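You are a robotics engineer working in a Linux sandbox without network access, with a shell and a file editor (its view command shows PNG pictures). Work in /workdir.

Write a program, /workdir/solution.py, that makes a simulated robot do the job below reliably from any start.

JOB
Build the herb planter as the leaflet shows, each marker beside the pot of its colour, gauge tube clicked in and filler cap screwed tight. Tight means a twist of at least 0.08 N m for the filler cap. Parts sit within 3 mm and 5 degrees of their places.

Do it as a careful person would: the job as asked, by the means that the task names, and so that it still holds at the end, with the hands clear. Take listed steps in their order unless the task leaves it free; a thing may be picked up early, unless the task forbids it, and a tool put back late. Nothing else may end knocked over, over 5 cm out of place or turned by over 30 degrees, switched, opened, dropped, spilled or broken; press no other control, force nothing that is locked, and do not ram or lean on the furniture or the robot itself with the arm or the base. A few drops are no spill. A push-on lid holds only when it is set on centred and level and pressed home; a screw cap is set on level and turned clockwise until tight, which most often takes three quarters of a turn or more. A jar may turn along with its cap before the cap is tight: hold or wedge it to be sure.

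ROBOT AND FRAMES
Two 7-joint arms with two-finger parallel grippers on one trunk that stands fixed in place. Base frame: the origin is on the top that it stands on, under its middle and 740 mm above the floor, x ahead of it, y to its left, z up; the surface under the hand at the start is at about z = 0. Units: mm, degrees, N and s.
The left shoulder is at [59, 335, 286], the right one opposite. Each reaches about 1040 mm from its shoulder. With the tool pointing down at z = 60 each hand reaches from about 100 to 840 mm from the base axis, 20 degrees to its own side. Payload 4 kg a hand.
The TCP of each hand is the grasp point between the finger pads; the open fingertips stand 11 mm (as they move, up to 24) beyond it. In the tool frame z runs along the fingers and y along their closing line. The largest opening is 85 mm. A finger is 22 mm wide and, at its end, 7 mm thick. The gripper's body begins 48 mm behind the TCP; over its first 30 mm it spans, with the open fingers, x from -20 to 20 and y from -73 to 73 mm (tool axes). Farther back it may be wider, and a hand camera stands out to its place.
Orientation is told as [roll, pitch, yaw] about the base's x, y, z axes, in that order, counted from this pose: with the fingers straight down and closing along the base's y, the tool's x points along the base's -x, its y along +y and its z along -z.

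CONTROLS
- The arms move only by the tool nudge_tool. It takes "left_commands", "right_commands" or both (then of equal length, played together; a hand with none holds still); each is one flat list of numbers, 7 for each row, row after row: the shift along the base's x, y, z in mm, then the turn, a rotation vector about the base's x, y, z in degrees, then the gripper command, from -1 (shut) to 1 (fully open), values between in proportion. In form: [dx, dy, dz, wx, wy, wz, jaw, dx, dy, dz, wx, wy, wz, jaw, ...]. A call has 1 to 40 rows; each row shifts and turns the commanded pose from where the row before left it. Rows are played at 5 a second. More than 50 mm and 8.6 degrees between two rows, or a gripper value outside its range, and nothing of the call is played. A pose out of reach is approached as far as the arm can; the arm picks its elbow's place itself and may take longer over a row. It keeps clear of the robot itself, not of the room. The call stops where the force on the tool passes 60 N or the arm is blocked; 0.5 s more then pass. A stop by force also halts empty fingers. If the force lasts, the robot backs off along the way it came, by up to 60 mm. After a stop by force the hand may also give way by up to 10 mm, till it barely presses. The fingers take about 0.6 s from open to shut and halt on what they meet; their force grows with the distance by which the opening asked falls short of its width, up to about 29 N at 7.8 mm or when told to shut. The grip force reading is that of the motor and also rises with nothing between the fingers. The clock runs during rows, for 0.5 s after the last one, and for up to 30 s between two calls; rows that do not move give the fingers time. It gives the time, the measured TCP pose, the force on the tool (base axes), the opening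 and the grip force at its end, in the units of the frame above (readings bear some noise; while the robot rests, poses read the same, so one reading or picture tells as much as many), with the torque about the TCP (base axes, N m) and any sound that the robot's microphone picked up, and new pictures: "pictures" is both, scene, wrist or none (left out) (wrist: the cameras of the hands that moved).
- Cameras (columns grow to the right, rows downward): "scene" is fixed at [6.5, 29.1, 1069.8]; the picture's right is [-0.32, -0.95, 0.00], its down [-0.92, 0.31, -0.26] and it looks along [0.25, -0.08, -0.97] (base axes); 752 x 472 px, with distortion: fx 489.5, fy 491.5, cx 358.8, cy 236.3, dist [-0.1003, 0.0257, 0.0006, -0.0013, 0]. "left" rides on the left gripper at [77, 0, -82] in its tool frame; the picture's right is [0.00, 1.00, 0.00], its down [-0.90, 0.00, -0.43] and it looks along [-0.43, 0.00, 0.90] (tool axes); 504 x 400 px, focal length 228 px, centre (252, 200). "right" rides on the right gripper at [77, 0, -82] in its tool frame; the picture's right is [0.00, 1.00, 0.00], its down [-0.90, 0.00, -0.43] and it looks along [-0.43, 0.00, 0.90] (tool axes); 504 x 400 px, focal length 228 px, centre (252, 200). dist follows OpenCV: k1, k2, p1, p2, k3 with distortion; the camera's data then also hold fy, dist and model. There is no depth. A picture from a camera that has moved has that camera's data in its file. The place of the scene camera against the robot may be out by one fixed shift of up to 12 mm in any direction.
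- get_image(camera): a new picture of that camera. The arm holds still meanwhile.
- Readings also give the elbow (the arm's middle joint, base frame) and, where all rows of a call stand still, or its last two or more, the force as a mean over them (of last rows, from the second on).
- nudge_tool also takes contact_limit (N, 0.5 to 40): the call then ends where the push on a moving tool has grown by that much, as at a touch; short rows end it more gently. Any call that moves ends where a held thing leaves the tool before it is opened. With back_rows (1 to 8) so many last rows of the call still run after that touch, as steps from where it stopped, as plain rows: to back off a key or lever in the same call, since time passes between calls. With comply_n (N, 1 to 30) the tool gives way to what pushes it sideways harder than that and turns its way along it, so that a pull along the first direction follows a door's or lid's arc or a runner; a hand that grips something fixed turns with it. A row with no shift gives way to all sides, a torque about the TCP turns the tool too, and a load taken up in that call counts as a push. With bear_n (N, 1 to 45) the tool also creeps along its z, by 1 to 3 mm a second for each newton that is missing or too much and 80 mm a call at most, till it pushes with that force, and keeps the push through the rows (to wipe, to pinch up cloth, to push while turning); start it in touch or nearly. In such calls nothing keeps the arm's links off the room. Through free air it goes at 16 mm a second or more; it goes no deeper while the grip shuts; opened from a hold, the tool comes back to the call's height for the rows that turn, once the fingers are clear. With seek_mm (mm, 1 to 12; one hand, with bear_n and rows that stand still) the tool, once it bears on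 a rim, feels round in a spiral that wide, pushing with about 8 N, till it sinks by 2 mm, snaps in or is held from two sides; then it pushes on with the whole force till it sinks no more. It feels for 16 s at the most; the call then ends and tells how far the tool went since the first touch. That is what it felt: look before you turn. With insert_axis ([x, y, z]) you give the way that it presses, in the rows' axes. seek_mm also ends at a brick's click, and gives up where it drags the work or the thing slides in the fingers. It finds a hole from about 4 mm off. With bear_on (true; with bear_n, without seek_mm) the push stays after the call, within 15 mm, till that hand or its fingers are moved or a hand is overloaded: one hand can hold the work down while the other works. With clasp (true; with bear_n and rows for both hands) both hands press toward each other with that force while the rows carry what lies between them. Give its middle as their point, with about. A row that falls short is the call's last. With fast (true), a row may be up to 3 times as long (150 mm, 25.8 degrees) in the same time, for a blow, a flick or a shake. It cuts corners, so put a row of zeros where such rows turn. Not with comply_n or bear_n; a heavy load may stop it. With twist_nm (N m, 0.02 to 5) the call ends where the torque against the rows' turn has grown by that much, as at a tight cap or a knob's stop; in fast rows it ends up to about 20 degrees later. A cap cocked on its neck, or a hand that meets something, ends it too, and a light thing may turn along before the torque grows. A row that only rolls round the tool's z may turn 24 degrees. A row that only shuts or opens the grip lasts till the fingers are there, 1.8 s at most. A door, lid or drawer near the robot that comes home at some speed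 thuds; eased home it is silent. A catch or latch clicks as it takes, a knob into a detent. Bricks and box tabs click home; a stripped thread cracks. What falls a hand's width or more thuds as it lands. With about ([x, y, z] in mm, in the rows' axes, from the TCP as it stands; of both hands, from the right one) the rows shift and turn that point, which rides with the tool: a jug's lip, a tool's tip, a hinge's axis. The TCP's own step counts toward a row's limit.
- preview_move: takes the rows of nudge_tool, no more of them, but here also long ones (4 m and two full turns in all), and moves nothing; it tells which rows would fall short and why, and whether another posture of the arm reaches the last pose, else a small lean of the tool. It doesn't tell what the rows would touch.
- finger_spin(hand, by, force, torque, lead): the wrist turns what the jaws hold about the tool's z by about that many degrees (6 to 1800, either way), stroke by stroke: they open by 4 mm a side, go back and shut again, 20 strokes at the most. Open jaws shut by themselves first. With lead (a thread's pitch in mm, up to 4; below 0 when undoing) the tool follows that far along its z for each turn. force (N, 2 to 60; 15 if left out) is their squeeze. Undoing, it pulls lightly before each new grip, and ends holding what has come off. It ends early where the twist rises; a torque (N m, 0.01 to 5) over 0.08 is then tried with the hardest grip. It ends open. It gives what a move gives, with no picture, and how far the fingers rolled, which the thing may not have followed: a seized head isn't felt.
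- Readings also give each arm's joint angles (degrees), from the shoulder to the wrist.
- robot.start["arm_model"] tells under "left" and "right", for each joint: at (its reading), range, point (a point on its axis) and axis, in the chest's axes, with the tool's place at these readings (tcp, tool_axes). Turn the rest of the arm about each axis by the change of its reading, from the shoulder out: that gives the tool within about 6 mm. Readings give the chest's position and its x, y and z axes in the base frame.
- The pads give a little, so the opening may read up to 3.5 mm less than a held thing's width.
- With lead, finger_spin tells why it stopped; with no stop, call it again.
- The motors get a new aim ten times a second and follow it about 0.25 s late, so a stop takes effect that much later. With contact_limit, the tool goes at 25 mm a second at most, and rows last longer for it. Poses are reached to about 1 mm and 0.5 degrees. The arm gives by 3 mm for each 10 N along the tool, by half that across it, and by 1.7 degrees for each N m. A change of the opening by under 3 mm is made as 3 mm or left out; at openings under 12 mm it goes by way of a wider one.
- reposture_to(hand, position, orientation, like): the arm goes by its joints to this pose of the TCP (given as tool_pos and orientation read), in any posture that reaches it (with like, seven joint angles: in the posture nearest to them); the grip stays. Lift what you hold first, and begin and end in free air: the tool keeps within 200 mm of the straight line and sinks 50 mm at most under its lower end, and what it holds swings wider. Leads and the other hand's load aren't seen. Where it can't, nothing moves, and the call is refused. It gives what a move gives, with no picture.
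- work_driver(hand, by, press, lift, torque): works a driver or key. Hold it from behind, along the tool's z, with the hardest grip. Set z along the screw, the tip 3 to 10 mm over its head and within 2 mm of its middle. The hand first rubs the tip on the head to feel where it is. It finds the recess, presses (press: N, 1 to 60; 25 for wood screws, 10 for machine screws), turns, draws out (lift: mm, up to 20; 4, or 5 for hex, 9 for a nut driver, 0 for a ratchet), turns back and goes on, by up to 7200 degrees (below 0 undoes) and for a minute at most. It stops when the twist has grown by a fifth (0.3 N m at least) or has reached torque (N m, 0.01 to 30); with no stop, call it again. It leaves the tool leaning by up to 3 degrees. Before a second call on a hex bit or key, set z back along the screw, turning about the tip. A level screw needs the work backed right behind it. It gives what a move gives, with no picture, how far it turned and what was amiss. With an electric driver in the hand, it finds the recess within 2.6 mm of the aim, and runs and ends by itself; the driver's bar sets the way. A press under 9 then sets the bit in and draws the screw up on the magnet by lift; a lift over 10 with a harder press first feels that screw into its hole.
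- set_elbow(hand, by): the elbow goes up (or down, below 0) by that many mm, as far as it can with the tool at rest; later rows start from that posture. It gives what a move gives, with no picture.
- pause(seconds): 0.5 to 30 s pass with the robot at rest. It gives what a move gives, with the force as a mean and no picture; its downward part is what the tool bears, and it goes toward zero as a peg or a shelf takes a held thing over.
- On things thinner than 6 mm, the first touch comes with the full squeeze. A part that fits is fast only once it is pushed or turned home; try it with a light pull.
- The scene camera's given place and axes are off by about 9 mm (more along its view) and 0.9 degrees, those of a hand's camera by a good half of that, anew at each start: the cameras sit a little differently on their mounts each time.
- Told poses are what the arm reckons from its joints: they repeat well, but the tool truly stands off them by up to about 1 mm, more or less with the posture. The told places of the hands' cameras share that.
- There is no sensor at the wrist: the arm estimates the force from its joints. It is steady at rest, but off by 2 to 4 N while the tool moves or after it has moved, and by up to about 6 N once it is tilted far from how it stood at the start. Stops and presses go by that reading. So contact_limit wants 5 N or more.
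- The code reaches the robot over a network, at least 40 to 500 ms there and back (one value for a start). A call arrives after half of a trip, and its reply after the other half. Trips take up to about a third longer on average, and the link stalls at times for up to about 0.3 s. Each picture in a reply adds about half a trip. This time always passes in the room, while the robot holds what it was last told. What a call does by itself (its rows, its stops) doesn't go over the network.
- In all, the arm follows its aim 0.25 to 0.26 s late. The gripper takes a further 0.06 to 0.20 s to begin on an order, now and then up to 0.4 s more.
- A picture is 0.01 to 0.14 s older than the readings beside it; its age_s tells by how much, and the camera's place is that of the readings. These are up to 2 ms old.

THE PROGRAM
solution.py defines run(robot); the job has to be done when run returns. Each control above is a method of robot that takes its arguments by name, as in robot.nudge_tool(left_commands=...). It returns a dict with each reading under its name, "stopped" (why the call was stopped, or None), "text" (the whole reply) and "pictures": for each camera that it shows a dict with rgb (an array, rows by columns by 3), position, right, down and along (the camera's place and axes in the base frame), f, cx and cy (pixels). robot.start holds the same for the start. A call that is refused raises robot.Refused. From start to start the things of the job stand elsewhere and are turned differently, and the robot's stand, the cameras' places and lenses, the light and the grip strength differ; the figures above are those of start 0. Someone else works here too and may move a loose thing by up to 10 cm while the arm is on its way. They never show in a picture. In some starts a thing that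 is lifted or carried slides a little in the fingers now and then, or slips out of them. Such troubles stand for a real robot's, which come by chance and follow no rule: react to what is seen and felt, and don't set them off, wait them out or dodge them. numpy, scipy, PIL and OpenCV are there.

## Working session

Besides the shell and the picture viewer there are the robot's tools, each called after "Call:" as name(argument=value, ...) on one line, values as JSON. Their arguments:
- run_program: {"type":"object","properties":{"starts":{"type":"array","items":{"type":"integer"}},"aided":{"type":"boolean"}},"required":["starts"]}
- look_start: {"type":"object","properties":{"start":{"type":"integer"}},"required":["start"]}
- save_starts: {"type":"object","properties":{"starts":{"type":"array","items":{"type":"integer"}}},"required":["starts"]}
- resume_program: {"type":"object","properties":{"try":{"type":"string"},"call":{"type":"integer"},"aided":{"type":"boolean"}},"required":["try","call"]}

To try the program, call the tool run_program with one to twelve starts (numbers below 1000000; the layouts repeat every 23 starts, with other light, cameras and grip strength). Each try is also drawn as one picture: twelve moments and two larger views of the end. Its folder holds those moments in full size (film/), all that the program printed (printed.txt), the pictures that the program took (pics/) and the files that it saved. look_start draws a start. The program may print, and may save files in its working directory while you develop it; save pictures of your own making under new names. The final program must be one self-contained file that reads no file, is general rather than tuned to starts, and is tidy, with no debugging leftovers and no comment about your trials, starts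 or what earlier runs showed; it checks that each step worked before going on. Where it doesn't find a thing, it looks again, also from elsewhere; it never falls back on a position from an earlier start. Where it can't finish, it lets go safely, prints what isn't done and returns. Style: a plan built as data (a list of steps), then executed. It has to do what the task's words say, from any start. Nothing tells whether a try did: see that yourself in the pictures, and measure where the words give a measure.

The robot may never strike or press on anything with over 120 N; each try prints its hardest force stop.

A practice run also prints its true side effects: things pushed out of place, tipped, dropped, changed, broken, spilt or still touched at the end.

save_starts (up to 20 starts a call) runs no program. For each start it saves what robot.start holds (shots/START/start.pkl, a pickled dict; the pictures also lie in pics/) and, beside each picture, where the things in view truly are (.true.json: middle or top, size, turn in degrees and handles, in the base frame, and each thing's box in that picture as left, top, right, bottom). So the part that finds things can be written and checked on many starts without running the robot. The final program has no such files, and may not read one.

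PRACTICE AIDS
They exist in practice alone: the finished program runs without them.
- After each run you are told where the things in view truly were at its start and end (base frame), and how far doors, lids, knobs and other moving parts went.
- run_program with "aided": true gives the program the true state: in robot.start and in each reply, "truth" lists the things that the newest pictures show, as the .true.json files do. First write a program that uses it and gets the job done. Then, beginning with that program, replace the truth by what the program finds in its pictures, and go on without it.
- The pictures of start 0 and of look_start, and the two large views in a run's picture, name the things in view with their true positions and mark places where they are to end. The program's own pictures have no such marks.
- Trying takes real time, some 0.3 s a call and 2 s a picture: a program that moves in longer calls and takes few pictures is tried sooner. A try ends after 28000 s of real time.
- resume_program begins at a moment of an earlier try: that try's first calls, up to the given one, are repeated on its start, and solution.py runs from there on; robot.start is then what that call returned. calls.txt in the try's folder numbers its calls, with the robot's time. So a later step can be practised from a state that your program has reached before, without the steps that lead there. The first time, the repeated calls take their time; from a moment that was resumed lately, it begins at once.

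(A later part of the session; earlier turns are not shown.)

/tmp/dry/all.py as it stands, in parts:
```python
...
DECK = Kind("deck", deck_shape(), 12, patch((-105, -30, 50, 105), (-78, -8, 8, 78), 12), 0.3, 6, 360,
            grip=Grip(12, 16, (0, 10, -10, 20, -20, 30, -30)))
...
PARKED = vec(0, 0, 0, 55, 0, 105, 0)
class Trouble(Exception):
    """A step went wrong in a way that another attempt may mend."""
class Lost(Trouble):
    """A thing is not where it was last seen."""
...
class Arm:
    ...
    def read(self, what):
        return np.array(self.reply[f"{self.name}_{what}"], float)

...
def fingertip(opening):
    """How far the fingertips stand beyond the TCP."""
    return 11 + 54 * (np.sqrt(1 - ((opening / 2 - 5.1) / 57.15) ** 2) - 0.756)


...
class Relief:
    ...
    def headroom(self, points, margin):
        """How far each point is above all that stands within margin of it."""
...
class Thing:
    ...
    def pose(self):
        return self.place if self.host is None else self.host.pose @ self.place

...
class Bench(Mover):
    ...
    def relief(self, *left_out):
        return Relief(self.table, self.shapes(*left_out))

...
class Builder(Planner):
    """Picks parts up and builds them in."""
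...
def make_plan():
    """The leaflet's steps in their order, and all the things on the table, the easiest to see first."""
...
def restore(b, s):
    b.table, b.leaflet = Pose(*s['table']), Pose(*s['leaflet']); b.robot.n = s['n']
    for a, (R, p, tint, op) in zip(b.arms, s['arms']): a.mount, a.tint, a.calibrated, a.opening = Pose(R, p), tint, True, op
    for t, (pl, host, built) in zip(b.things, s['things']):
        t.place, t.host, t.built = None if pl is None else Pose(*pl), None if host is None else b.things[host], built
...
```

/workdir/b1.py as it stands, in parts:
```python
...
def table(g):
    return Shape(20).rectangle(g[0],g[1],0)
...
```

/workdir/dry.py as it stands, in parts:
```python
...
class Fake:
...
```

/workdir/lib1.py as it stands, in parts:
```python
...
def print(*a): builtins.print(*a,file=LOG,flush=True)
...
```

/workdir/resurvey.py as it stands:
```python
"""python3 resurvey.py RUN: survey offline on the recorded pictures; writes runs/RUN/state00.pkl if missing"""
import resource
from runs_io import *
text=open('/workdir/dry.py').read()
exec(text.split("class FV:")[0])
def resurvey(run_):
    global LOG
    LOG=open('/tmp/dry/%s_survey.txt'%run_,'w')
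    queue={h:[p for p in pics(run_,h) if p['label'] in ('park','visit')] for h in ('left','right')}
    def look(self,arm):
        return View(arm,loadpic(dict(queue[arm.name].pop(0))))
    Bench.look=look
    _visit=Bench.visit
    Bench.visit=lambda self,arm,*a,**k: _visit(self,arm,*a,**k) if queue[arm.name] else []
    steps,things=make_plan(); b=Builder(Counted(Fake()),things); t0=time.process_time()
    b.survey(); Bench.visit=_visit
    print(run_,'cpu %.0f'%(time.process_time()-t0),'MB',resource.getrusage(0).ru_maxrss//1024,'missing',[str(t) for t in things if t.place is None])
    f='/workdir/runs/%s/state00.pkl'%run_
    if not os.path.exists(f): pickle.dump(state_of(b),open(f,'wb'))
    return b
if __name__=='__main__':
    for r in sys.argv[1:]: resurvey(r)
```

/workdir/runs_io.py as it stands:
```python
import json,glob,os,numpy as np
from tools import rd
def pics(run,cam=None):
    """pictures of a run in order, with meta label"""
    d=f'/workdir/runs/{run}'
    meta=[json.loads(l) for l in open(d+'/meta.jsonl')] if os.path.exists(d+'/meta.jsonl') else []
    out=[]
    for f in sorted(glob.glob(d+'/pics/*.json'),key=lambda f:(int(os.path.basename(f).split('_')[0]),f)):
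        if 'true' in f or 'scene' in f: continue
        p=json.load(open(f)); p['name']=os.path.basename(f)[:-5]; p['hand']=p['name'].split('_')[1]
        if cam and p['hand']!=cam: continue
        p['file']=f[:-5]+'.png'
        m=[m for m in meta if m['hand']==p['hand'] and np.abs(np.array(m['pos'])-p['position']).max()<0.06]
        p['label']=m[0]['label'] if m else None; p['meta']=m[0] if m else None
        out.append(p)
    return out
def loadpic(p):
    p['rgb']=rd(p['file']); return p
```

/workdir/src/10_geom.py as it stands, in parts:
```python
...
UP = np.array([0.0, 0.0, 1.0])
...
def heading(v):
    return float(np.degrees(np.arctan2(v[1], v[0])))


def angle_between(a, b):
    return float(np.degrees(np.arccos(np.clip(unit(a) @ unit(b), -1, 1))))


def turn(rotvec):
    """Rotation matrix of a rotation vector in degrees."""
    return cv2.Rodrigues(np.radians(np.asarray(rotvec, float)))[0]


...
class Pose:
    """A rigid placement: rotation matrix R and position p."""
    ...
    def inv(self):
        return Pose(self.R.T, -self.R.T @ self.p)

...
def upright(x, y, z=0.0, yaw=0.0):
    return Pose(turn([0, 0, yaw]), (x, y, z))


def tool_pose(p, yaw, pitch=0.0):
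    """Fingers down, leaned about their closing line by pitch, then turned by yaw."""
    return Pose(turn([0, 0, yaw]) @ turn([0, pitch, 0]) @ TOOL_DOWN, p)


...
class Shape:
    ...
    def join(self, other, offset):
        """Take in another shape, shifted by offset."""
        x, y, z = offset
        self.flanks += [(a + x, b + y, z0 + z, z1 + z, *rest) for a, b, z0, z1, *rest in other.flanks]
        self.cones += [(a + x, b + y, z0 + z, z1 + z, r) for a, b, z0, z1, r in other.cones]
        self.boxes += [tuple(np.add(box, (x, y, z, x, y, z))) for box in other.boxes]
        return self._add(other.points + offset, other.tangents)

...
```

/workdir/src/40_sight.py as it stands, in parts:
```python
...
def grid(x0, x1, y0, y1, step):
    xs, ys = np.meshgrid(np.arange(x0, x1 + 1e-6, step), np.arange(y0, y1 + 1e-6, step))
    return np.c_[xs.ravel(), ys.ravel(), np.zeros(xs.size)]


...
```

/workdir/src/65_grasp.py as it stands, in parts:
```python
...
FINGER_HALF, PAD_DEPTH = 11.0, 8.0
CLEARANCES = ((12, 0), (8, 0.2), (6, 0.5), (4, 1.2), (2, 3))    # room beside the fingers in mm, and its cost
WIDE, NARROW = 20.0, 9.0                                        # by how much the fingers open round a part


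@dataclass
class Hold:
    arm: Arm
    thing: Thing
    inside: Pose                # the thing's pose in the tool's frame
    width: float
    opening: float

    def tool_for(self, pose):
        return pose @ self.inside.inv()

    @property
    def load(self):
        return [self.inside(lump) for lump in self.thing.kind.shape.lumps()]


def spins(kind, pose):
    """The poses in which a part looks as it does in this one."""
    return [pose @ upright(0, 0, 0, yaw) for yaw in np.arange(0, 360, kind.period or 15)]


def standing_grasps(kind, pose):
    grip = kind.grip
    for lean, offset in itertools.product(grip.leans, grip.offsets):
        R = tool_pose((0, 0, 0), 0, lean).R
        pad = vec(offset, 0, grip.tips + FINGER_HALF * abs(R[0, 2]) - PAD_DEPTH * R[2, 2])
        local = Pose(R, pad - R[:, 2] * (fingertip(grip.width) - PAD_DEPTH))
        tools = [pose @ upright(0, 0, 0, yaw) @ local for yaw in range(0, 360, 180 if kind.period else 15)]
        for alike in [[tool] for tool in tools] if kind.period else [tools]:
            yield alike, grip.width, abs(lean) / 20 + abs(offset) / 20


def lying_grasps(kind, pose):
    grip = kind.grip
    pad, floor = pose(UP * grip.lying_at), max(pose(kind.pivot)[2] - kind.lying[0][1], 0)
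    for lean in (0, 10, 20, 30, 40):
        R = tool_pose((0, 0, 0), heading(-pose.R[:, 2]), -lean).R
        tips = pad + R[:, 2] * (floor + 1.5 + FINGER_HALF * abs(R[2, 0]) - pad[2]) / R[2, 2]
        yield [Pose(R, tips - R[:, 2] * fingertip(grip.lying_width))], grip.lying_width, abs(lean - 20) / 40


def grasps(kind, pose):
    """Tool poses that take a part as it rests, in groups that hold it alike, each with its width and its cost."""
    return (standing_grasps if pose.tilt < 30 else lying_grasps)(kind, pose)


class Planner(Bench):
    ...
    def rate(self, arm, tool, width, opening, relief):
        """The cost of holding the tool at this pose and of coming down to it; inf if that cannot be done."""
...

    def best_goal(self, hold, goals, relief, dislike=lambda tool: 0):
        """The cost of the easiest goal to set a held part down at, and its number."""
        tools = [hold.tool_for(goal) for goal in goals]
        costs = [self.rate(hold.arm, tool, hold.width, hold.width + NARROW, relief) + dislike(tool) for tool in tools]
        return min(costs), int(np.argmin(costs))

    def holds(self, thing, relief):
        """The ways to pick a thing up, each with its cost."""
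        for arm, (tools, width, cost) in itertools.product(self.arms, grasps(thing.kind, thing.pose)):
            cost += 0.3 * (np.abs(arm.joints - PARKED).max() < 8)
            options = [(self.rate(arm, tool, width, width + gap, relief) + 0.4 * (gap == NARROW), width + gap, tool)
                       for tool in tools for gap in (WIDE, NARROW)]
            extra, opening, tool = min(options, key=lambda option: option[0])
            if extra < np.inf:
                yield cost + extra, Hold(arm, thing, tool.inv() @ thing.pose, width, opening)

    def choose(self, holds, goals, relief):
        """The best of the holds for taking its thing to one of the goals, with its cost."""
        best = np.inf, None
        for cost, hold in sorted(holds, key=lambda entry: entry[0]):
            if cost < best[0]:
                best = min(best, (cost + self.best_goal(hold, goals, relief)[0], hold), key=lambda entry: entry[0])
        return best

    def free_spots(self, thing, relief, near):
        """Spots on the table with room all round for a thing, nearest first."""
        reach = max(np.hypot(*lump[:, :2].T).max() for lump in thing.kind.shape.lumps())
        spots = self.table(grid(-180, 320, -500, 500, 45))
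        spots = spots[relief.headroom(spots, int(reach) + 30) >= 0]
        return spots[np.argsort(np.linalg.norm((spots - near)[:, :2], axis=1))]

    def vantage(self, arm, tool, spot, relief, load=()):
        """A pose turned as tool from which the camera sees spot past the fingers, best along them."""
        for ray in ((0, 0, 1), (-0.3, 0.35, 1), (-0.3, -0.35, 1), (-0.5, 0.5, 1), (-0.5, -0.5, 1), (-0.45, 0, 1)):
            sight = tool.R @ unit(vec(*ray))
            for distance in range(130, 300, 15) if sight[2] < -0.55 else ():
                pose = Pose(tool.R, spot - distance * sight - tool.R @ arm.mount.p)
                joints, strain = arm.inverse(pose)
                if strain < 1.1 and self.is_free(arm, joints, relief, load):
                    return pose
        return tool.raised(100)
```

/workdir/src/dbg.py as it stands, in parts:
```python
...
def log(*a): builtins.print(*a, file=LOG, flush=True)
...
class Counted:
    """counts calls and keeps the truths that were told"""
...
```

```bash
cd /workdir; (timeout 400 python3 resurvey.py 015_start1 015_start3 015_start6 > /tmp/r1.txt 2>&1 &) ; timeout 400 python3 resurvey.py 015_start9 015_start10 015_start11; sleep 5; cat /tmp/r1.txt; for s in 1 3 6 9 10 11; do echo == $s; grep -E "gather (gauge|filler|float |yellow marker|green marker|purple marker|orange marker|wick)" /tmp/dry/015_start${s}_survey.txt | grep -v rack| cut -c1-170; done
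```

```text
015_start9 cpu 47 MB 455 missing []
015_start10 cpu 53 MB 455 missing []
015_start11 cpu 45 MB 455 missing []
015_start1 cpu 47 MB 458 missing []
015_start3 cpu 42 MB 458 missing []
015_start6 cpu 42 MB 458 missing []
== 1
   gather filler cap 0.82 [454.7 -57.6   0.1] -0 0
   gather float 0.70 [ 468.9 -474.2    3.4] -0 0
   gather gauge tube 0.56 [ 458.2 -133.    15.9] 26 95 | 0.41 [ 583.2 -343.6   -0.8] 0 0
   gather green marker 0.59 [505.5 133.2   3. ] 32 0
   gather purple marker 0.78 [675.8 138.9   1.3] 120 0 | 0.41 [661.6 133.6  -0.6] 19 0
   gather yellow marker 0.73 [481.4  13.9   0.1] 42 0
   gather orange marker 0.65 [619.3 124.1  -1.2] 148 0
   gather wick 0.70 [ 413.1 -495.7    0.9] -0 0 | 0.68 [ 593.6 -496.     0.1] 0 0 | 0.66 [ 421.6 -562.4    0.7] -0 0 | 0.61 [ 584.1 -457.    -0.5] -0 0 | 0.30 [395.9 -24.
== 3
   gather filler cap 0.83 [ 461.5 -120.     0.7] -0 0
   gather float 0.79 [ 459.1 -488.     3.6] 0 0
   gather gauge tube 0.58 [ 429.3 -240.2   16.2] 108 95 | 0.41 [ 541.8 -345.4   15.2] 176 95
   gather green marker 0.65 [422.  167.4   5.1] 90 0
   gather purple marker 0.64 [368.1 242.4   0.3] 65 0
   gather yellow marker 0.70 [482.4  48.2   0.4] 60 0
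   gather orange marker 0.71 [576.3 134.5   0.5] 178 0
   gather wick 0.73 [ 446.4 -606.7    0.4] 0 0 | 0.71 [ 485.6 -278.5    0.9] 0 0 | 0.63 [ 579.3 -423.     0.6] 0 0 | 0.51 [ 541.3 -410.3    0.4] 0 0 | 0.36 [-17.2 284.2  
== 6
   gather filler cap 0.80 [ 470.8 -102.    -0.6] -0 0
   gather float 0.76 [ 481.3 -504.2    3.7] 0 0
   gather gauge tube 0.62 [ 463.4 -254.9   14.8] 167 95 | 0.44 [ 542.8 -392.6   14.6] 177 95
   gather green marker 0.73 [475.8 -39.4  -0.3] 51 0
   gather purple marker 0.67 [622.7  91.5  -1.6] 61 0
   gather yellow marker 0.66 [564.1  85.7   0.4] 168 0
   gather orange marker 0.72 [583.7 170.    0.2] 41 0
   gather wick 0.78 [ 275.3 -359.3    1.3] 0 0 | 0.71 [ 473.9 -151.9    0.6] 0 0 | 0.68 [ 578.8 -427.     0.4] -0 0 | 0.63 [ 622.3 -433.5    0.2] 0 0 | 0.41 [-46.6 405.  
== 9
   gather filler cap 0.85 [ 446.7 -159.5    1.2] 0 0
   gather float 0.74 [ 457.2 -546.5    4.2] -0 0
   gather gauge tube 0.56 [ 463.5 -262.9   16.6] -95 95 | 0.36 [   2.8 -313.5   16.5] 54 95
   gather green marker 0.74 [436.7 153.    1.6] 24 0
   gather purple marker 0.77 [405.3 253.5   0.3] 88 0
   gather yellow marker 0.63 [475.   30.8   5.6] 89 0
   gather orange marker 0.71 [584.8  68.3   0.6] 91 0 | 0.29 [566.3  68.1   6.7] 89 94
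   gather wick 0.73 [ 403.2 -357.6    0.8] 0 0 | 0.70 [ 375.9 -219.     1.4] 0 0 | 0.69 [ 440.7 -335.4    0.9] -0 0 | 0.64 [ 566.7 -454.4    0.8] -0 0 | 0.52 [   8.3 -316
== 10
   gather filler cap 0.83 [352.4   8.6   1.5] 0 0
   gather float 0.72 [ 409.4 -436.3    3.5] 0 0
   gather gauge tube 0.64 [ 349.2 -104.7   16.6] -16 95 | 0.35 [525.7 130.1   0.6] -0 0
   gather green marker 0.71 [464.9 232.1   1. ] 111 0
   gather purple marker 0.76 [527.6 294.3   0.9] 37 0
   gather yellow marker 0.74 [441.5   8.7   1.9] 151 0
   gather orange marker 0.76 [353.4 254.7   1.3] 69 0
   gather wick 0.80 [  38.2 -210.4    1.6] -0 0 | 0.72 [ 422.3 -162.9    1.2] -0 0 | 0.65 [ 589.1 -344.4    1.1] 0 0 | 0.62 [ 558.  -363.7    1.4] 0 0 | 0.28 [  19.4 -302
== 11
   gather filler cap 0.84 [443.1 -86.9   0.6] -0 0
   gather float 0.71 [ 455.4 -580.4    4.4] 0 0
   gather gauge tube 0.59 [ 380.5 -385.5   16.2] -105 95 | 0.44 [ 581.1 -393.    15.1] 94 95
   gather green marker 0.73 [380.2  84.7   1.4] 87 0
   gather purple marker 0.67 [471.2 255.8   0.5] 39 0
   gather yellow marker 0.76 [486.7 -18.1   1.2] 66 0
   gather orange marker 0.69 [575.1 168.2   1.3] 85 0
   gather wick 0.78 [ 487.3 -179.4    1.7] 0 0 | 0.76 [ 423.9 -314.3    1.5] -0 0 | 0.74 [ 459.  -209.8    1.7] -0 0 | 0.44 [ 147.3 -324.3   -0. ] 0 0 | 0.29 [ 404.9 -111
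```

```bash
cd /workdir; python3 - <<'E'
p='src/65_grasp.py'; s=open(p).read()
a=s.index("def lying_grasps("); b=s.index("def grasps(")
s=s[:a]+'''def lying_grasps(kind, pose):
    grip = kind.grip
    pad, floor = pose(UP * grip.lying_at), max(pose(kind.pivot)[2] - kind.lying[0][1], 0)
    for side, lean in itertools.product((1, -1), range(-20, 71, 10)):
        R = tool_pose((0, 0, 0), heading(side * pose.R[:, 2]), side * lean).R
        lowest = floor + 1.5 + FINGER_HALF * abs(R[2, 0])
        tips = pad + R[:, 2] * PAD_DEPTH
        tips[2] = max(tips[2], lowest)
        yield [Pose(R, tips - R[:, 2] * fingertip(grip.lying_width))], grip.lying_width, abs(lean - 50) / 50


'''+s[b:]
open(p,'w').write(s)
E
cat > /tmp/t2.py <<'E'
exec(open('/workdir/dry.py').read().split("if __name__")[0])
for run_ in sys.argv[1:]:
  f=Fake(); robot=Counted(f)
  steps,things=make_plan(); b=Builder(robot,things)
  restore(b,pickle.load(open('/workdir/runs/%s/state00.pkl'%run_,'rb')))
  for st in steps[:7]:
    t=st.part
    if t.kind is DECK: t.place=st.host.pose@st.seat
    else: t.host,t.place=st.host,st.seat
  step=steps[7]; thing=step.part; relief=b.relief(thing); goals=spins(thing.kind,step.host.pose@step.seat)
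  out=[]
  for cost,hold in b.holds(thing,relief):
    tool=hold.tool_for(thing.pose); lean=angle_between(tool.R[:,2],-UP)*np.sign(-tool.R[:,2]@thing.pose.R[:,2]); side=np.sign(tool.R[:,0]@thing.pose.R[:,2])
    out.append('%s%s%.0f:%.1f+%.1f'%(hold.arm.name[0],'t' if side>0 else 'f',lean,cost,b.best_goal(hold,goals,relief)[0]))
  print(run_,thing.pose.p,'%.0f'%heading(thing.pose.R[:,2]),' '.join(out))
E
timeout 500 python3 /tmp/t2.py 014_start0 015_start{1,2,3,4,5,6,7,8,9,10,11}
```

```text
014_start0 [ 469.4 -209.9   16.1] -160 rf-0:5.5+inf lf-0:5.0+inf lt-20:3.4+inf lt-10:2.7+inf lt-0:5.0+inf
015_start1 [ 458.2 -133.    15.9] -64 rf-20:1.8+inf rf-10:1.6+inf rf-0:1.5+inf rf10:1.3+inf rf20:1.3+0.1 rf30:1.9+0.1 rt-20:1.9+inf rt-10:1.7+inf rt-0:1.4+inf rt10:1.4+inf lf-20:3.2+inf lf-10:3.6+inf lt-20:2.6+inf lt-10:1.6+inf lt-0:1.4+inf lt10:3.1+1.7
015_start2 [ 380.  -243.6   16.3] 3 rt-0:2.3+inf rt10:1.2+inf rt20:1.0+inf lf-10:1.7+inf lf-0:2.0+inf lf10:2.9+inf lt-20:1.8+inf lt-10:1.6+inf lt-0:1.9+inf lt10:2.8+inf
015_start3 [ 429.3 -240.2   16.2] 18 rt-0:1.9+1.8 lf-10:2.3+inf lf-0:2.6+inf lt-20:1.9+inf lt-10:2.1+inf lt-0:2.7+inf
015_start4 [ 427.4 -302.5   16. ] 55 rf-10:3.2+inf rf-0:2.1+inf rf10:2.4+inf rf20:2.6+0.1 rf30:2.6+0.1 rf40:2.5+0.1 rt-20:5.0+inf rt-10:3.2+inf rt-0:2.0+2.1 rt10:1.2+inf lf10:2.6+inf lf20:1.8+inf lf30:1.2+inf lf40:0.8+0.6 lt10:2.6+inf
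015_start5 [ 468.4 -249.5   16.4] 65 rf-20:2.9+inf rf-10:2.6+inf rf-0:1.7+inf rf10:2.2+inf rf20:2.6+0.1 rt-20:3.0+inf rt-10:2.6+inf rt-0:1.4+inf lf-0:2.5+inf lf10:1.4+inf lf20:1.2+inf lt-0:2.6+inf
015_start6 [ 463.4 -254.9   14.8] 77 rf-10:3.3+inf rf-0:2.6+inf rf10:2.6+inf rt-10:3.3+inf rt-0:2.5+1.8 rt10:2.1+inf lf-0:3.1+inf lf10:2.1+inf lt-0:3.3+inf lt10:2.2+inf
015_start7 [ 429.6 -199.8   16.2] -15 rf-10:3.3+inf rf-0:2.6+inf rf10:2.9+inf rf20:3.0+0.1 rf30:2.9+0.1 rt-20:3.8+inf rt-10:3.2+inf rt-0:1.6+inf lf-10:2.1+inf lf-0:2.3+inf lt-20:1.8+inf lt-10:1.6+inf lt-0:2.0+inf
015_start8 [ 461.8 -313.9   16.5] 151 rf-20:2.0+inf rf-10:1.6+inf rf-0:2.3+inf rt-20:3.8+inf rt-10:3.3+inf rt-0:2.5+inf lf10:1.7+inf lf20:1.2+inf lf30:4.1+inf lt10:2.2+inf
015_start9 [ 463.5 -262.9   16.6] 175 rf-20:2.0+inf rf-10:1.6+inf rf-0:2.3+inf rt-0:3.5+inf lf-0:2.6+inf lf10:1.2+inf lf20:1.0+inf lf30:0.9+1.2 lt-0:2.7+inf lt10:1.3+inf
015_start10 [ 349.2 -104.7   16.6] -106 rf-20:2.0+inf rf-10:2.2+inf rf-0:4.4+inf rt-20:4.0+inf rt-10:3.8+inf rt-0:4.4+2.1 lf-20:2.5+inf lf-10:2.3+inf lf-0:3.4+inf lf10:5.5+inf lt-20:2.4+inf lt-10:2.2+inf lt-0:3.0+inf lt10:4.6+inf
015_start11 [ 380.5 -385.5   16.2] 165 rf-20:1.8+inf rf-10:2.0+inf rf-0:3.4+inf
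```

```bash
cd /workdir; python3 - <<'E'
p='src/65_grasp.py'; s=open(p).read()
s=s.replace('''    opening: float

    def tool_for''','''    opening: float
    seen: Pose = None           # that pose as the hand's camera makes it out
    troubles: int = 0

    def tool_for''')
a=s.index("    def best_goal(self"); b=s.index("    def vantage(self")
s=s[:a]+'''    def best_goal(self, hold, goals, relief, dislike=lambda tool: 0):
        """The cost of the easiest goal to set a held part down at, and its number."""
        tools = [hold.tool_for(goal) for goal in goals]
        costs = [self.rate(hold.arm, tool, hold.width, hold.width + NARROW, relief) + dislike(tool)
                 if tool.tilt > 180 - STEEPEST_LEAN else np.inf for tool in tools]
        return min(costs), int(np.argmin(costs))

    def holds(self, thing, pose, relief):
        """The ways to pick a thing up from a pose, each with its cost, the best first."""
        found = []
        for arm, (tools, width, cost) in itertools.product(self.arms, grasps(thing.kind, pose)):
            cost += 0.3 * (np.abs(arm.joints - PARKED).max() < 8)
            options = [(self.rate(arm, tool, width, width + gap, relief) + 0.4 * (gap == NARROW), width + gap, tool)
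                       for tool in tools for gap in (WIDE, NARROW)]
            extra, opening, tool = min(options, key=lambda option: option[0])
            if extra < np.inf:
                found.append((cost + extra, Hold(arm, thing, tool.inv() @ pose, width, opening)))
        return sorted(found, key=lambda entry: entry[0])

    def choose(self, holds, goals, relief):
        """The best of the holds for taking its thing to one of the goals, with its cost."""
        best = np.inf, None
        for cost, hold in holds:
            if cost < best[0]:
                best = min(best, (cost + self.best_goal(hold, goals, relief)[0], hold), key=lambda entry: entry[0])
        return best

    def free_spots(self, relief, near):
        """Spots on the table with room all round, the roomiest and nearest first."""
        spots = self.table(grid(-220, 320, -500, 500, 30))
        room = sum(relief.headroom(spots, margin) >= 0 for margin in (56, 76, 96))
        chosen = []
        for i in np.argsort(np.linalg.norm((spots - near)[:, :2], axis=1) - 250 * room):
            if room[i] and all(np.linalg.norm(spots[i] - other) > 70 for other in chosen):
                chosen.append(spots[i])
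        return chosen[:8]

    def stopover(self, thing, holds, goals, relief):
        """A hold and a pose on the table from which the thing goes on more easily: standing if it can, else lying."""
        kind, best = thing.kind, (np.inf, None, None)
        for lying in (False, True)[:1 + (thing.pose.tilt > 30)]:
            for spot in self.free_spots(relief, thing.pose.p):
                for rest in rests(kind, spot, lying):
                    cost, hold = self.choose(holds, [rest] if lying else spins(kind, rest), relief)
                    if cost < best[0]:
                        onward = self.holds(thing, rest, relief)
                        further = self.choose(onward, goals, relief)[0]
                        if lying and further == np.inf:
                            further = 3 + self.choose(onward, spins(kind, upright(*spot)), relief)[0]
                        best = min(best, (cost + further, hold, rest), key=lambda entry: entry[0])
                if best[0] < holds[0][0] + 1.5:
                    break
            if best[1]:
                log("   stopover cost %.2f" % best[0], best[2].p, "yaw %.0f tilt %.0f" % (best[2].yaw, best[2].tilt))  #dbg
                return best[1:]
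        raise Trouble(f"no grasp takes the {thing} to its place")

    def route(self, thing, goals):
        """How to hold a thing, and where to set it down first if no hold takes it to one of the goals."""
        relief = self.relief(thing)
        holds = self.holds(thing, thing.pose, relief)
        if not holds:
            raise Lost(thing, thing.pose.p)
        cost, hold = self.choose(holds, goals, relief)
        log("   direct cost %.2f" % cost)  #dbg
        return (hold, None) if hold else self.stopover(thing, holds, goals, relief)

'''+s[b:]
s=s.replace('''def standing_grasps(''','''def rests(kind, spot, lying):
    """Poses in which a part may stand or lie on a spot."""
    tilt, height = kind.lying[0] if lying else (0, kind.core)
    turns = [turn([0, 0, yaw]) @ turn([tilt, 0, 0]) for yaw in range(0, 360 if lying else max(int(kind.period), 1), 30)]
    return [Pose(R, spot + UP * height - R @ kind.pivot) for R in turns]


def standing_grasps(''')
s=s.replace('''# by how much the fingers open round a part
''','''# by how much the fingers open round a part
STEEPEST_LEAN = 50.0
''')
open(p,'w').write(s)
E
cat > /tmp/t2.py <<'E'
exec(open('/workdir/dry.py').read().split("if __name__")[0])
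for run_ in sys.argv[1:]:
  f=Fake(); robot=Counted(f)
  steps,things=make_plan(); b=Builder(robot,things)
  restore(b,pickle.load(open('/workdir/runs/%s/state00.pkl'%run_,'rb')))
  for st in steps[:7]:
    t=st.part
    if t.kind is DECK: t.place=st.host.pose@st.seat
    else: t.host,t.place=st.host,st.seat
  step=steps[7]; thing=step.part; relief=b.relief(thing); goals=spins(thing.kind,step.host.pose@step.seat)
  out=[]; t0=time.time()
  for k in range(3):
    try: hold,rest=b.route(thing,goals)
    except Trouble as e: out.append(str(e)); break
    tool=hold.tool_for(thing.pose); lean=angle_between(tool.R[:,2],-UP)*np.sign(-tool.R[:,2]@thing.pose.R[:,2]); side=np.sign(tool.R[:,0]@thing.pose.R[:,2])
    out.append('%s%s%.0f:%.1f -> %s'%(hold.arm.name[0],'t' if side>0 else 'f',lean,b.rate(hold.arm,tool,hold.width,hold.opening,relief),'goal %.1f'%b.best_goal(hold,goals,relief)[0] if rest is None else '%s %.0f %.0f'%(rest.p,heading(rest.R[:,2]),rest.tilt)))
    if rest is None: break
    thing.place=rest
  print(run_,'%.1fs'%(time.time()-t0),' | '.join(out))
E
timeout 500 python3 /tmp/t2.py 014_start0 015_start{1,2,3,4,5,6,7,8,9,10,11}
```

```text
014_start0 1.6s rf-0:3.8 -> [ 596.3 -524.    16.2] -150 95 | rf50:1.8 -> goal 0.1
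015_start1 2.3s rf10:0.2 -> [ 422.3 -676.3   16.2] 30 95 | rf50:1.1 -> goal 0.1
015_start2 3.0s lf-10:0.2 -> [629.  285.7  16.2] 180 95 | rf50:0.7 -> goal 0.1
015_start3 1.6s rt-0:0.6 -> [ 610.7 -431.2   16.2] -120 95 | rf50:1.1 -> goal 0.1
015_start4 1.2s lf40:0.3 -> [ 187.3 -505.2   16.2] 60 95 | lf50:0.8 -> goal 0.1
015_start5 2.2s lf20:0.3 -> [ 435.7 -277.7   16.2] 60 95 | lf50:1.6 -> goal 0.1
015_start6 3.2s lf10:0.6 -> [648.  212.9  16.2] 90 95 | lf60:0.8 -> goal 0.1
015_start7 1.7s rt-0:0.3 -> [ 566.6 -656.5   16.2] 90 95 | rf50:1.1 -> goal 0.1
015_start8 3.0s lf20:0.3 -> [648.3 242.7  16.2] 90 95 | lf60:0.7 -> goal 0.1
015_start9 1.7s lf30:0.2 -> [ 211.9 -472.    16.2] 60 95 | lf50:0.9 -> goal 0.1
015_start10 1.5s lt-10:0.3 -> [661.8 312.5  16.2] 90 95 | lf50:0.4 -> goal 0.1
015_start11 2.3s rf-20:0.1 -> [ 475.5 -114.3   16.2] -90 95 | rf50:5.1 -> goal 0.1
```

```bash
cd /workdir; python3 - <<'E'
p='src/65_grasp.py'; s=open(p).read()
s=s.replace("range(-20, 71, 10)","range(-20, 61, 10)").replace("grip.lying_width, abs(lean - 50) / 50","grip.lying_width, (lean / 90) ** 2")
s=s.replace('''        costs = [self.rate(hold.arm, tool, hold.width, hold.width + NARROW, relief) + dislike(tool)
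                 if tool.tilt > 180 - STEEPEST_LEAN else np.inf for tool in tools]
        return min(costs), int(np.argmin(costs))
''','''        lean = (180 - tools[0].tilt) / STEEPEST_LEAN
        if lean > 1:
            return np.inf, 0
        costs = [self.rate(hold.arm, tool, hold.width, hold.width + NARROW, relief) + dislike(tool) for tool in tools]
        return min(costs) + lean ** 2, int(np.argmin(costs))
''')
s=s.replace("grid(-220, 320, -500, 500, 30)","grid(-240, 240, -480, 480, 30)").replace("return chosen[:8]","return chosen[:16]").replace("holds[0][0] + 1.5:","holds[0][0] + 2:")
open(p,'w').write(s)
E
timeout 500 python3 /tmp/t2.py 014_start0 015_start{1,2,3,4,5,6,7,8,9,10,11}
```

```text
014_start0 3.4s rf-0:3.8 -> [ 606.3 -594.    16.2] -150 95 | rf50:1.2 -> goal 0.9
015_start1 3.2s rf-10:0.1 -> [ 340.8 -582.8   16.2] 90 95 | lf50:1.1 -> goal 0.9
015_start2 1.4s lf-10:0.2 -> [609.  275.7  16.2] 180 95 | rf50:0.5 -> goal 0.9
015_start3 2.9s rt-0:0.6 -> [ 574.2 -652.5   16.2] 90 95 | rf50:1.1 -> goal 0.9
015_start4 4.1s rt10:0.1 -> [ 573.7 -699.7   16.2] 90 95 | rf50:1.0 -> goal 0.9
015_start5 2.7s rt-0:0.1 -> [ 462.1 -202.1   16.2] 90 95 | rf50:1.6 -> goal 0.9
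015_start6 3.0s lf10:0.6 -> [568.  232.9  16.2] 90 95 | lf60:1.4 -> goal 0.6
015_start7 2.7s rt-0:0.3 -> [ 303.8 -663.6   16.2] -0 95 | rf60:1.8 -> goal 0.6
015_start8 1.8s rf-10:0.1 -> [ 431.9 -126.    16.2] -60 95 | rf50:4.7 -> goal 0.9
015_start9 2.2s rf-10:0.1 -> [ 328.3 -576.4   16.2] 90 95 | lf50:1.3 -> goal 0.9
015_start10 1.5s lf-10:0.4 -> [550.3 411.8  16.2] -150 95 | rf50:1.0 -> goal 0.9
015_start11 2.3s rf-20:0.1 -> [338.4 202.8  16.2] 180 95 | rf50:1.0 -> goal 0.9
```

```bash
cd /workdir; cat > /tmp/t3.py <<'E'
exec(open('/workdir/dry.py').read().split("if __name__")[0])
run_=sys.argv[1]
f=Fake(); robot=Counted(f)
steps,things=make_plan(); b=Builder(robot,things)
restore(b,pickle.load(open('/workdir/runs/%s/state00.pkl'%run_,'rb')))
for st in steps[:7]:
    t=st.part
    if t.kind is DECK: t.place=st.host.pose@st.seat
    else: t.host,t.place=st.host,st.seat
step=steps[7]; thing=step.part; relief=b.relief(thing); goals=spins(thing.kind,step.host.pose@step.seat)
holds=b.holds(thing,thing.pose,relief); print([(h.arm.name,round(c,1)) for c,h in holds])
for spot in b.free_spots(relief,thing.pose.p):
    print(spot,' '.join('%3.0f+%3.0f'%(10*b.choose(holds,[r],relief)[0],10*b.choose(b.holds(thing,r,relief),goals,relief)[0]) for r in rests(thing.kind,spot,True)).replace('inf',' - '))
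im=np.uint8(np.clip(relief.heights*2,0,255))[::-1,::-1]; cv2.imwrite('/workdir/v/a.png',im[130:600,300:1050])
E
timeout 500 python3 /tmp/t3.py 015_start8
```

```text
[('right', 0.4), ('right', 0.6), ('left', 0.7), ('left', 1.0), ('right', 1.3), ('left', 1.4), ('right', 1.5), ('right', 2.2), ('right', 2.5), ('left', 3.8)]
[ 448.3 -154.5    0. ]   6+ -    7+ 62  16+ -   17+ -   10+ -   10+ -   11+ 66   6+ -    8+ -    6+ -   11+ -    6+ - 
[448.3 -64.5   0. ]   8+ -    6+ -    8+ -   16+ -   10+ -   10+ -   10+ -    6+ -   14+ -    8+ -   14+ -    6+ - 
[  88.3 -184.5    0. ]  - + -   - + -   28+ -   12+ -   41+ -   - + -   23+ -   28+ -   - + -   - + -   - + -   - + - 
[238.3 295.5   0. ]  15+ -   15+ -   17+ -   15+ -    7+ -   16+ -   16+ -    7+ -    6+ -    7+ -   15+ -   15+ - 
[238.3 205.5   0. ]   6+ -    6+ -    6+ -    6+ -    9+ -   16+ -   16+ -    7+ -    6+ -    8+ -    6+ -    6+ - 
```

View /workdir/v/a.png

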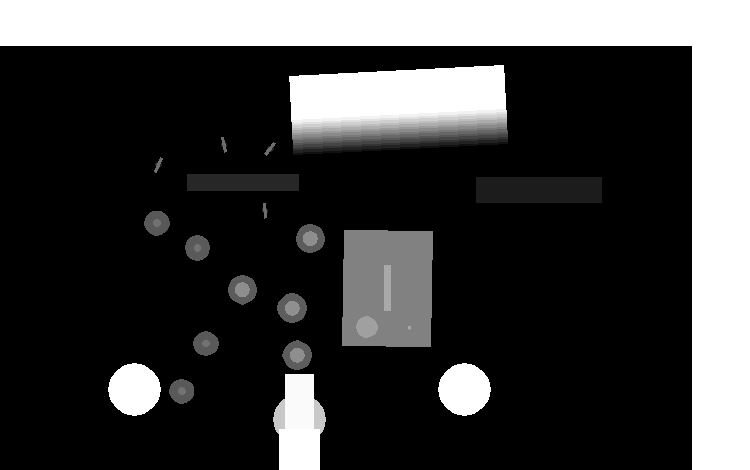

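```bash
cd /workdir; sed -i 's/relief.headroom(spots, margin) >= 0 for/relief.headroom(spots, margin) > -1 for/; s/return chosen\[:16\]/return chosen[:12]/' src/65_grasp.py; timeout 500 python3 /tmp/t2.py 014_start0 015_start{1,2,3,4,5,6,7,8,9,10,11};  timeout 500 python3 /tmp/t3.py 015_start8
```

```text
014_start0 2.0s rf-0:3.8 -> [ 606.3 -594.    16.2] -150 95 | rf50:1.2 -> goal 0.9
015_start1 3.5s rt-0:0.1 -> [ 580.8 -427.    16.2] -90 95 | rf50:0.9 -> goal 0.9
015_start2 2.4s rt10:0.1 -> [ 409.7 -262.8   16.2] 60 95 | lf50:0.5 -> goal 0.9
015_start3 2.1s rt-0:0.6 -> [ 590.7 -411.2   16.2] -120 95 | rf50:1.3 -> goal 0.9
015_start4 2.6s rt10:0.1 -> [ 590.2 -458.3   16.2] -120 95 | rf50:1.1 -> goal 0.9
015_start5 3.7s rt-0:0.1 -> [ 462.1 -202.1   16.2] 90 95 | rf50:1.6 -> goal 0.9
015_start6 2.5s rt10:0.6 -> [ 329.6 -680.7   16.2] 30 95 | rf60:1.6 -> goal 0.6
015_start7 2.2s rt-0:0.3 -> [ 576.6 -696.5   16.2] 90 95 | rf50:1.0 -> goal 0.9
015_start8 2.2s rf-10:0.1 -> [ 238.3 -667.3   16.2] 90 95 | lf60:2.0 -> goal 0.6
015_start9 2.6s rf-10:0.1 -> [ 328.3 -576.4   16.2] 90 95 | lf50:1.3 -> goal 0.9
015_start10 2.5s rf-20:0.3 -> [ 580.3 -491.1   16.2] 150 95 | lf60:2.0 -> goal 0.6
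015_start11 1.9s rf-20:0.1 -> [ 109.1 -605.7   16.2] 60 95 | lf60:1.5 -> goal 0.6
[('right', 0.4), ('right', 0.6), ('left', 0.7), ('left', 1.0), ('right', 1.3), ('left', 1.4), ('right', 1.5), ('right', 2.2), ('right', 2.5), ('left', 3.8)]
[ 328.3 -364.5   -0. ]  25+ -   - + -   - + -   - + -   - + -   14+ -    9+ -    9+ -    9+ -    9+ -   14+ -   19+ - 
[ 328.3 -454.5   -0. ]  25+ -   33+ -   34+ -   33+ -   33+ -   16+ 39   9+ 48   9+ -    9+ -    9+ -    9+ -   13+ - 
[ 238.3 -364.5   -0. ]  - + -   - + -   - + -   - + -   22+ -    9+ -    9+ -    9+ -   20+ -   20+ -   - + -   - + - 
[ 238.3 -454.5   -0. ]  - + -   - + -   - + -   - + -   - + -   52+ 35  18+ -    9+ -    9+ -   11+ -   22+ -   - + - 
[ 328.3 -544.5   -0. ]  23+ -   28+ -   28+ -   27+ -   18+ 37   9+ -    7+ 40   6+ 45   6+ -    6+ -    9+ -   14+ - 
[ 238.3 -544.5   -0. ]  36+ -   36+ -   36+ -   - + -   21+ -   10+ 33   9+ 48   9+ -    9+ -    9+ -   13+ -   28+ - 
[ 328.3 -634.5   -0. ]  20+ -   20+ -   20+ -   19+ 33  10+ 33   8+ -    6+ -    8+ -    6+ -    6+ -    6+ -   13+ - 
[ 148.3 -484.5   -0. ]  - + -   - + -   - + -   - + -   - + -   52+ 32  24+ -   20+ -   24+ -   - + -   - + -   - + - 
[ 238.3 -634.5   -0. ]  27+ -   27+ -   27+ -   21+ 35  10+ 38   9+ -    6+ 34   8+ -    6+ -    7+ -   10+ -   21+ - 
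[ 148.3 -574.5   -0. ]  - + -   - + -   - + -   - + -   15+ -    9+ 30   9+ -    9+ -    9+ -   13+ -   26+ -   - + - 
[ 148.3 -664.5   -0. ]  - + -   - + -   27+ -   16+ 36  13+ -   30+ -   29+ -   38+ -    8+ -    9+ -   16+ -   27+ - 
[ 568.3 -514.5   -0. ]  16+ -    7+ -   16+ -   16+ -    7+ -    6+ -    6+ -    6+ -    6+ -    6+ -   18+ 36  17+ - 
```

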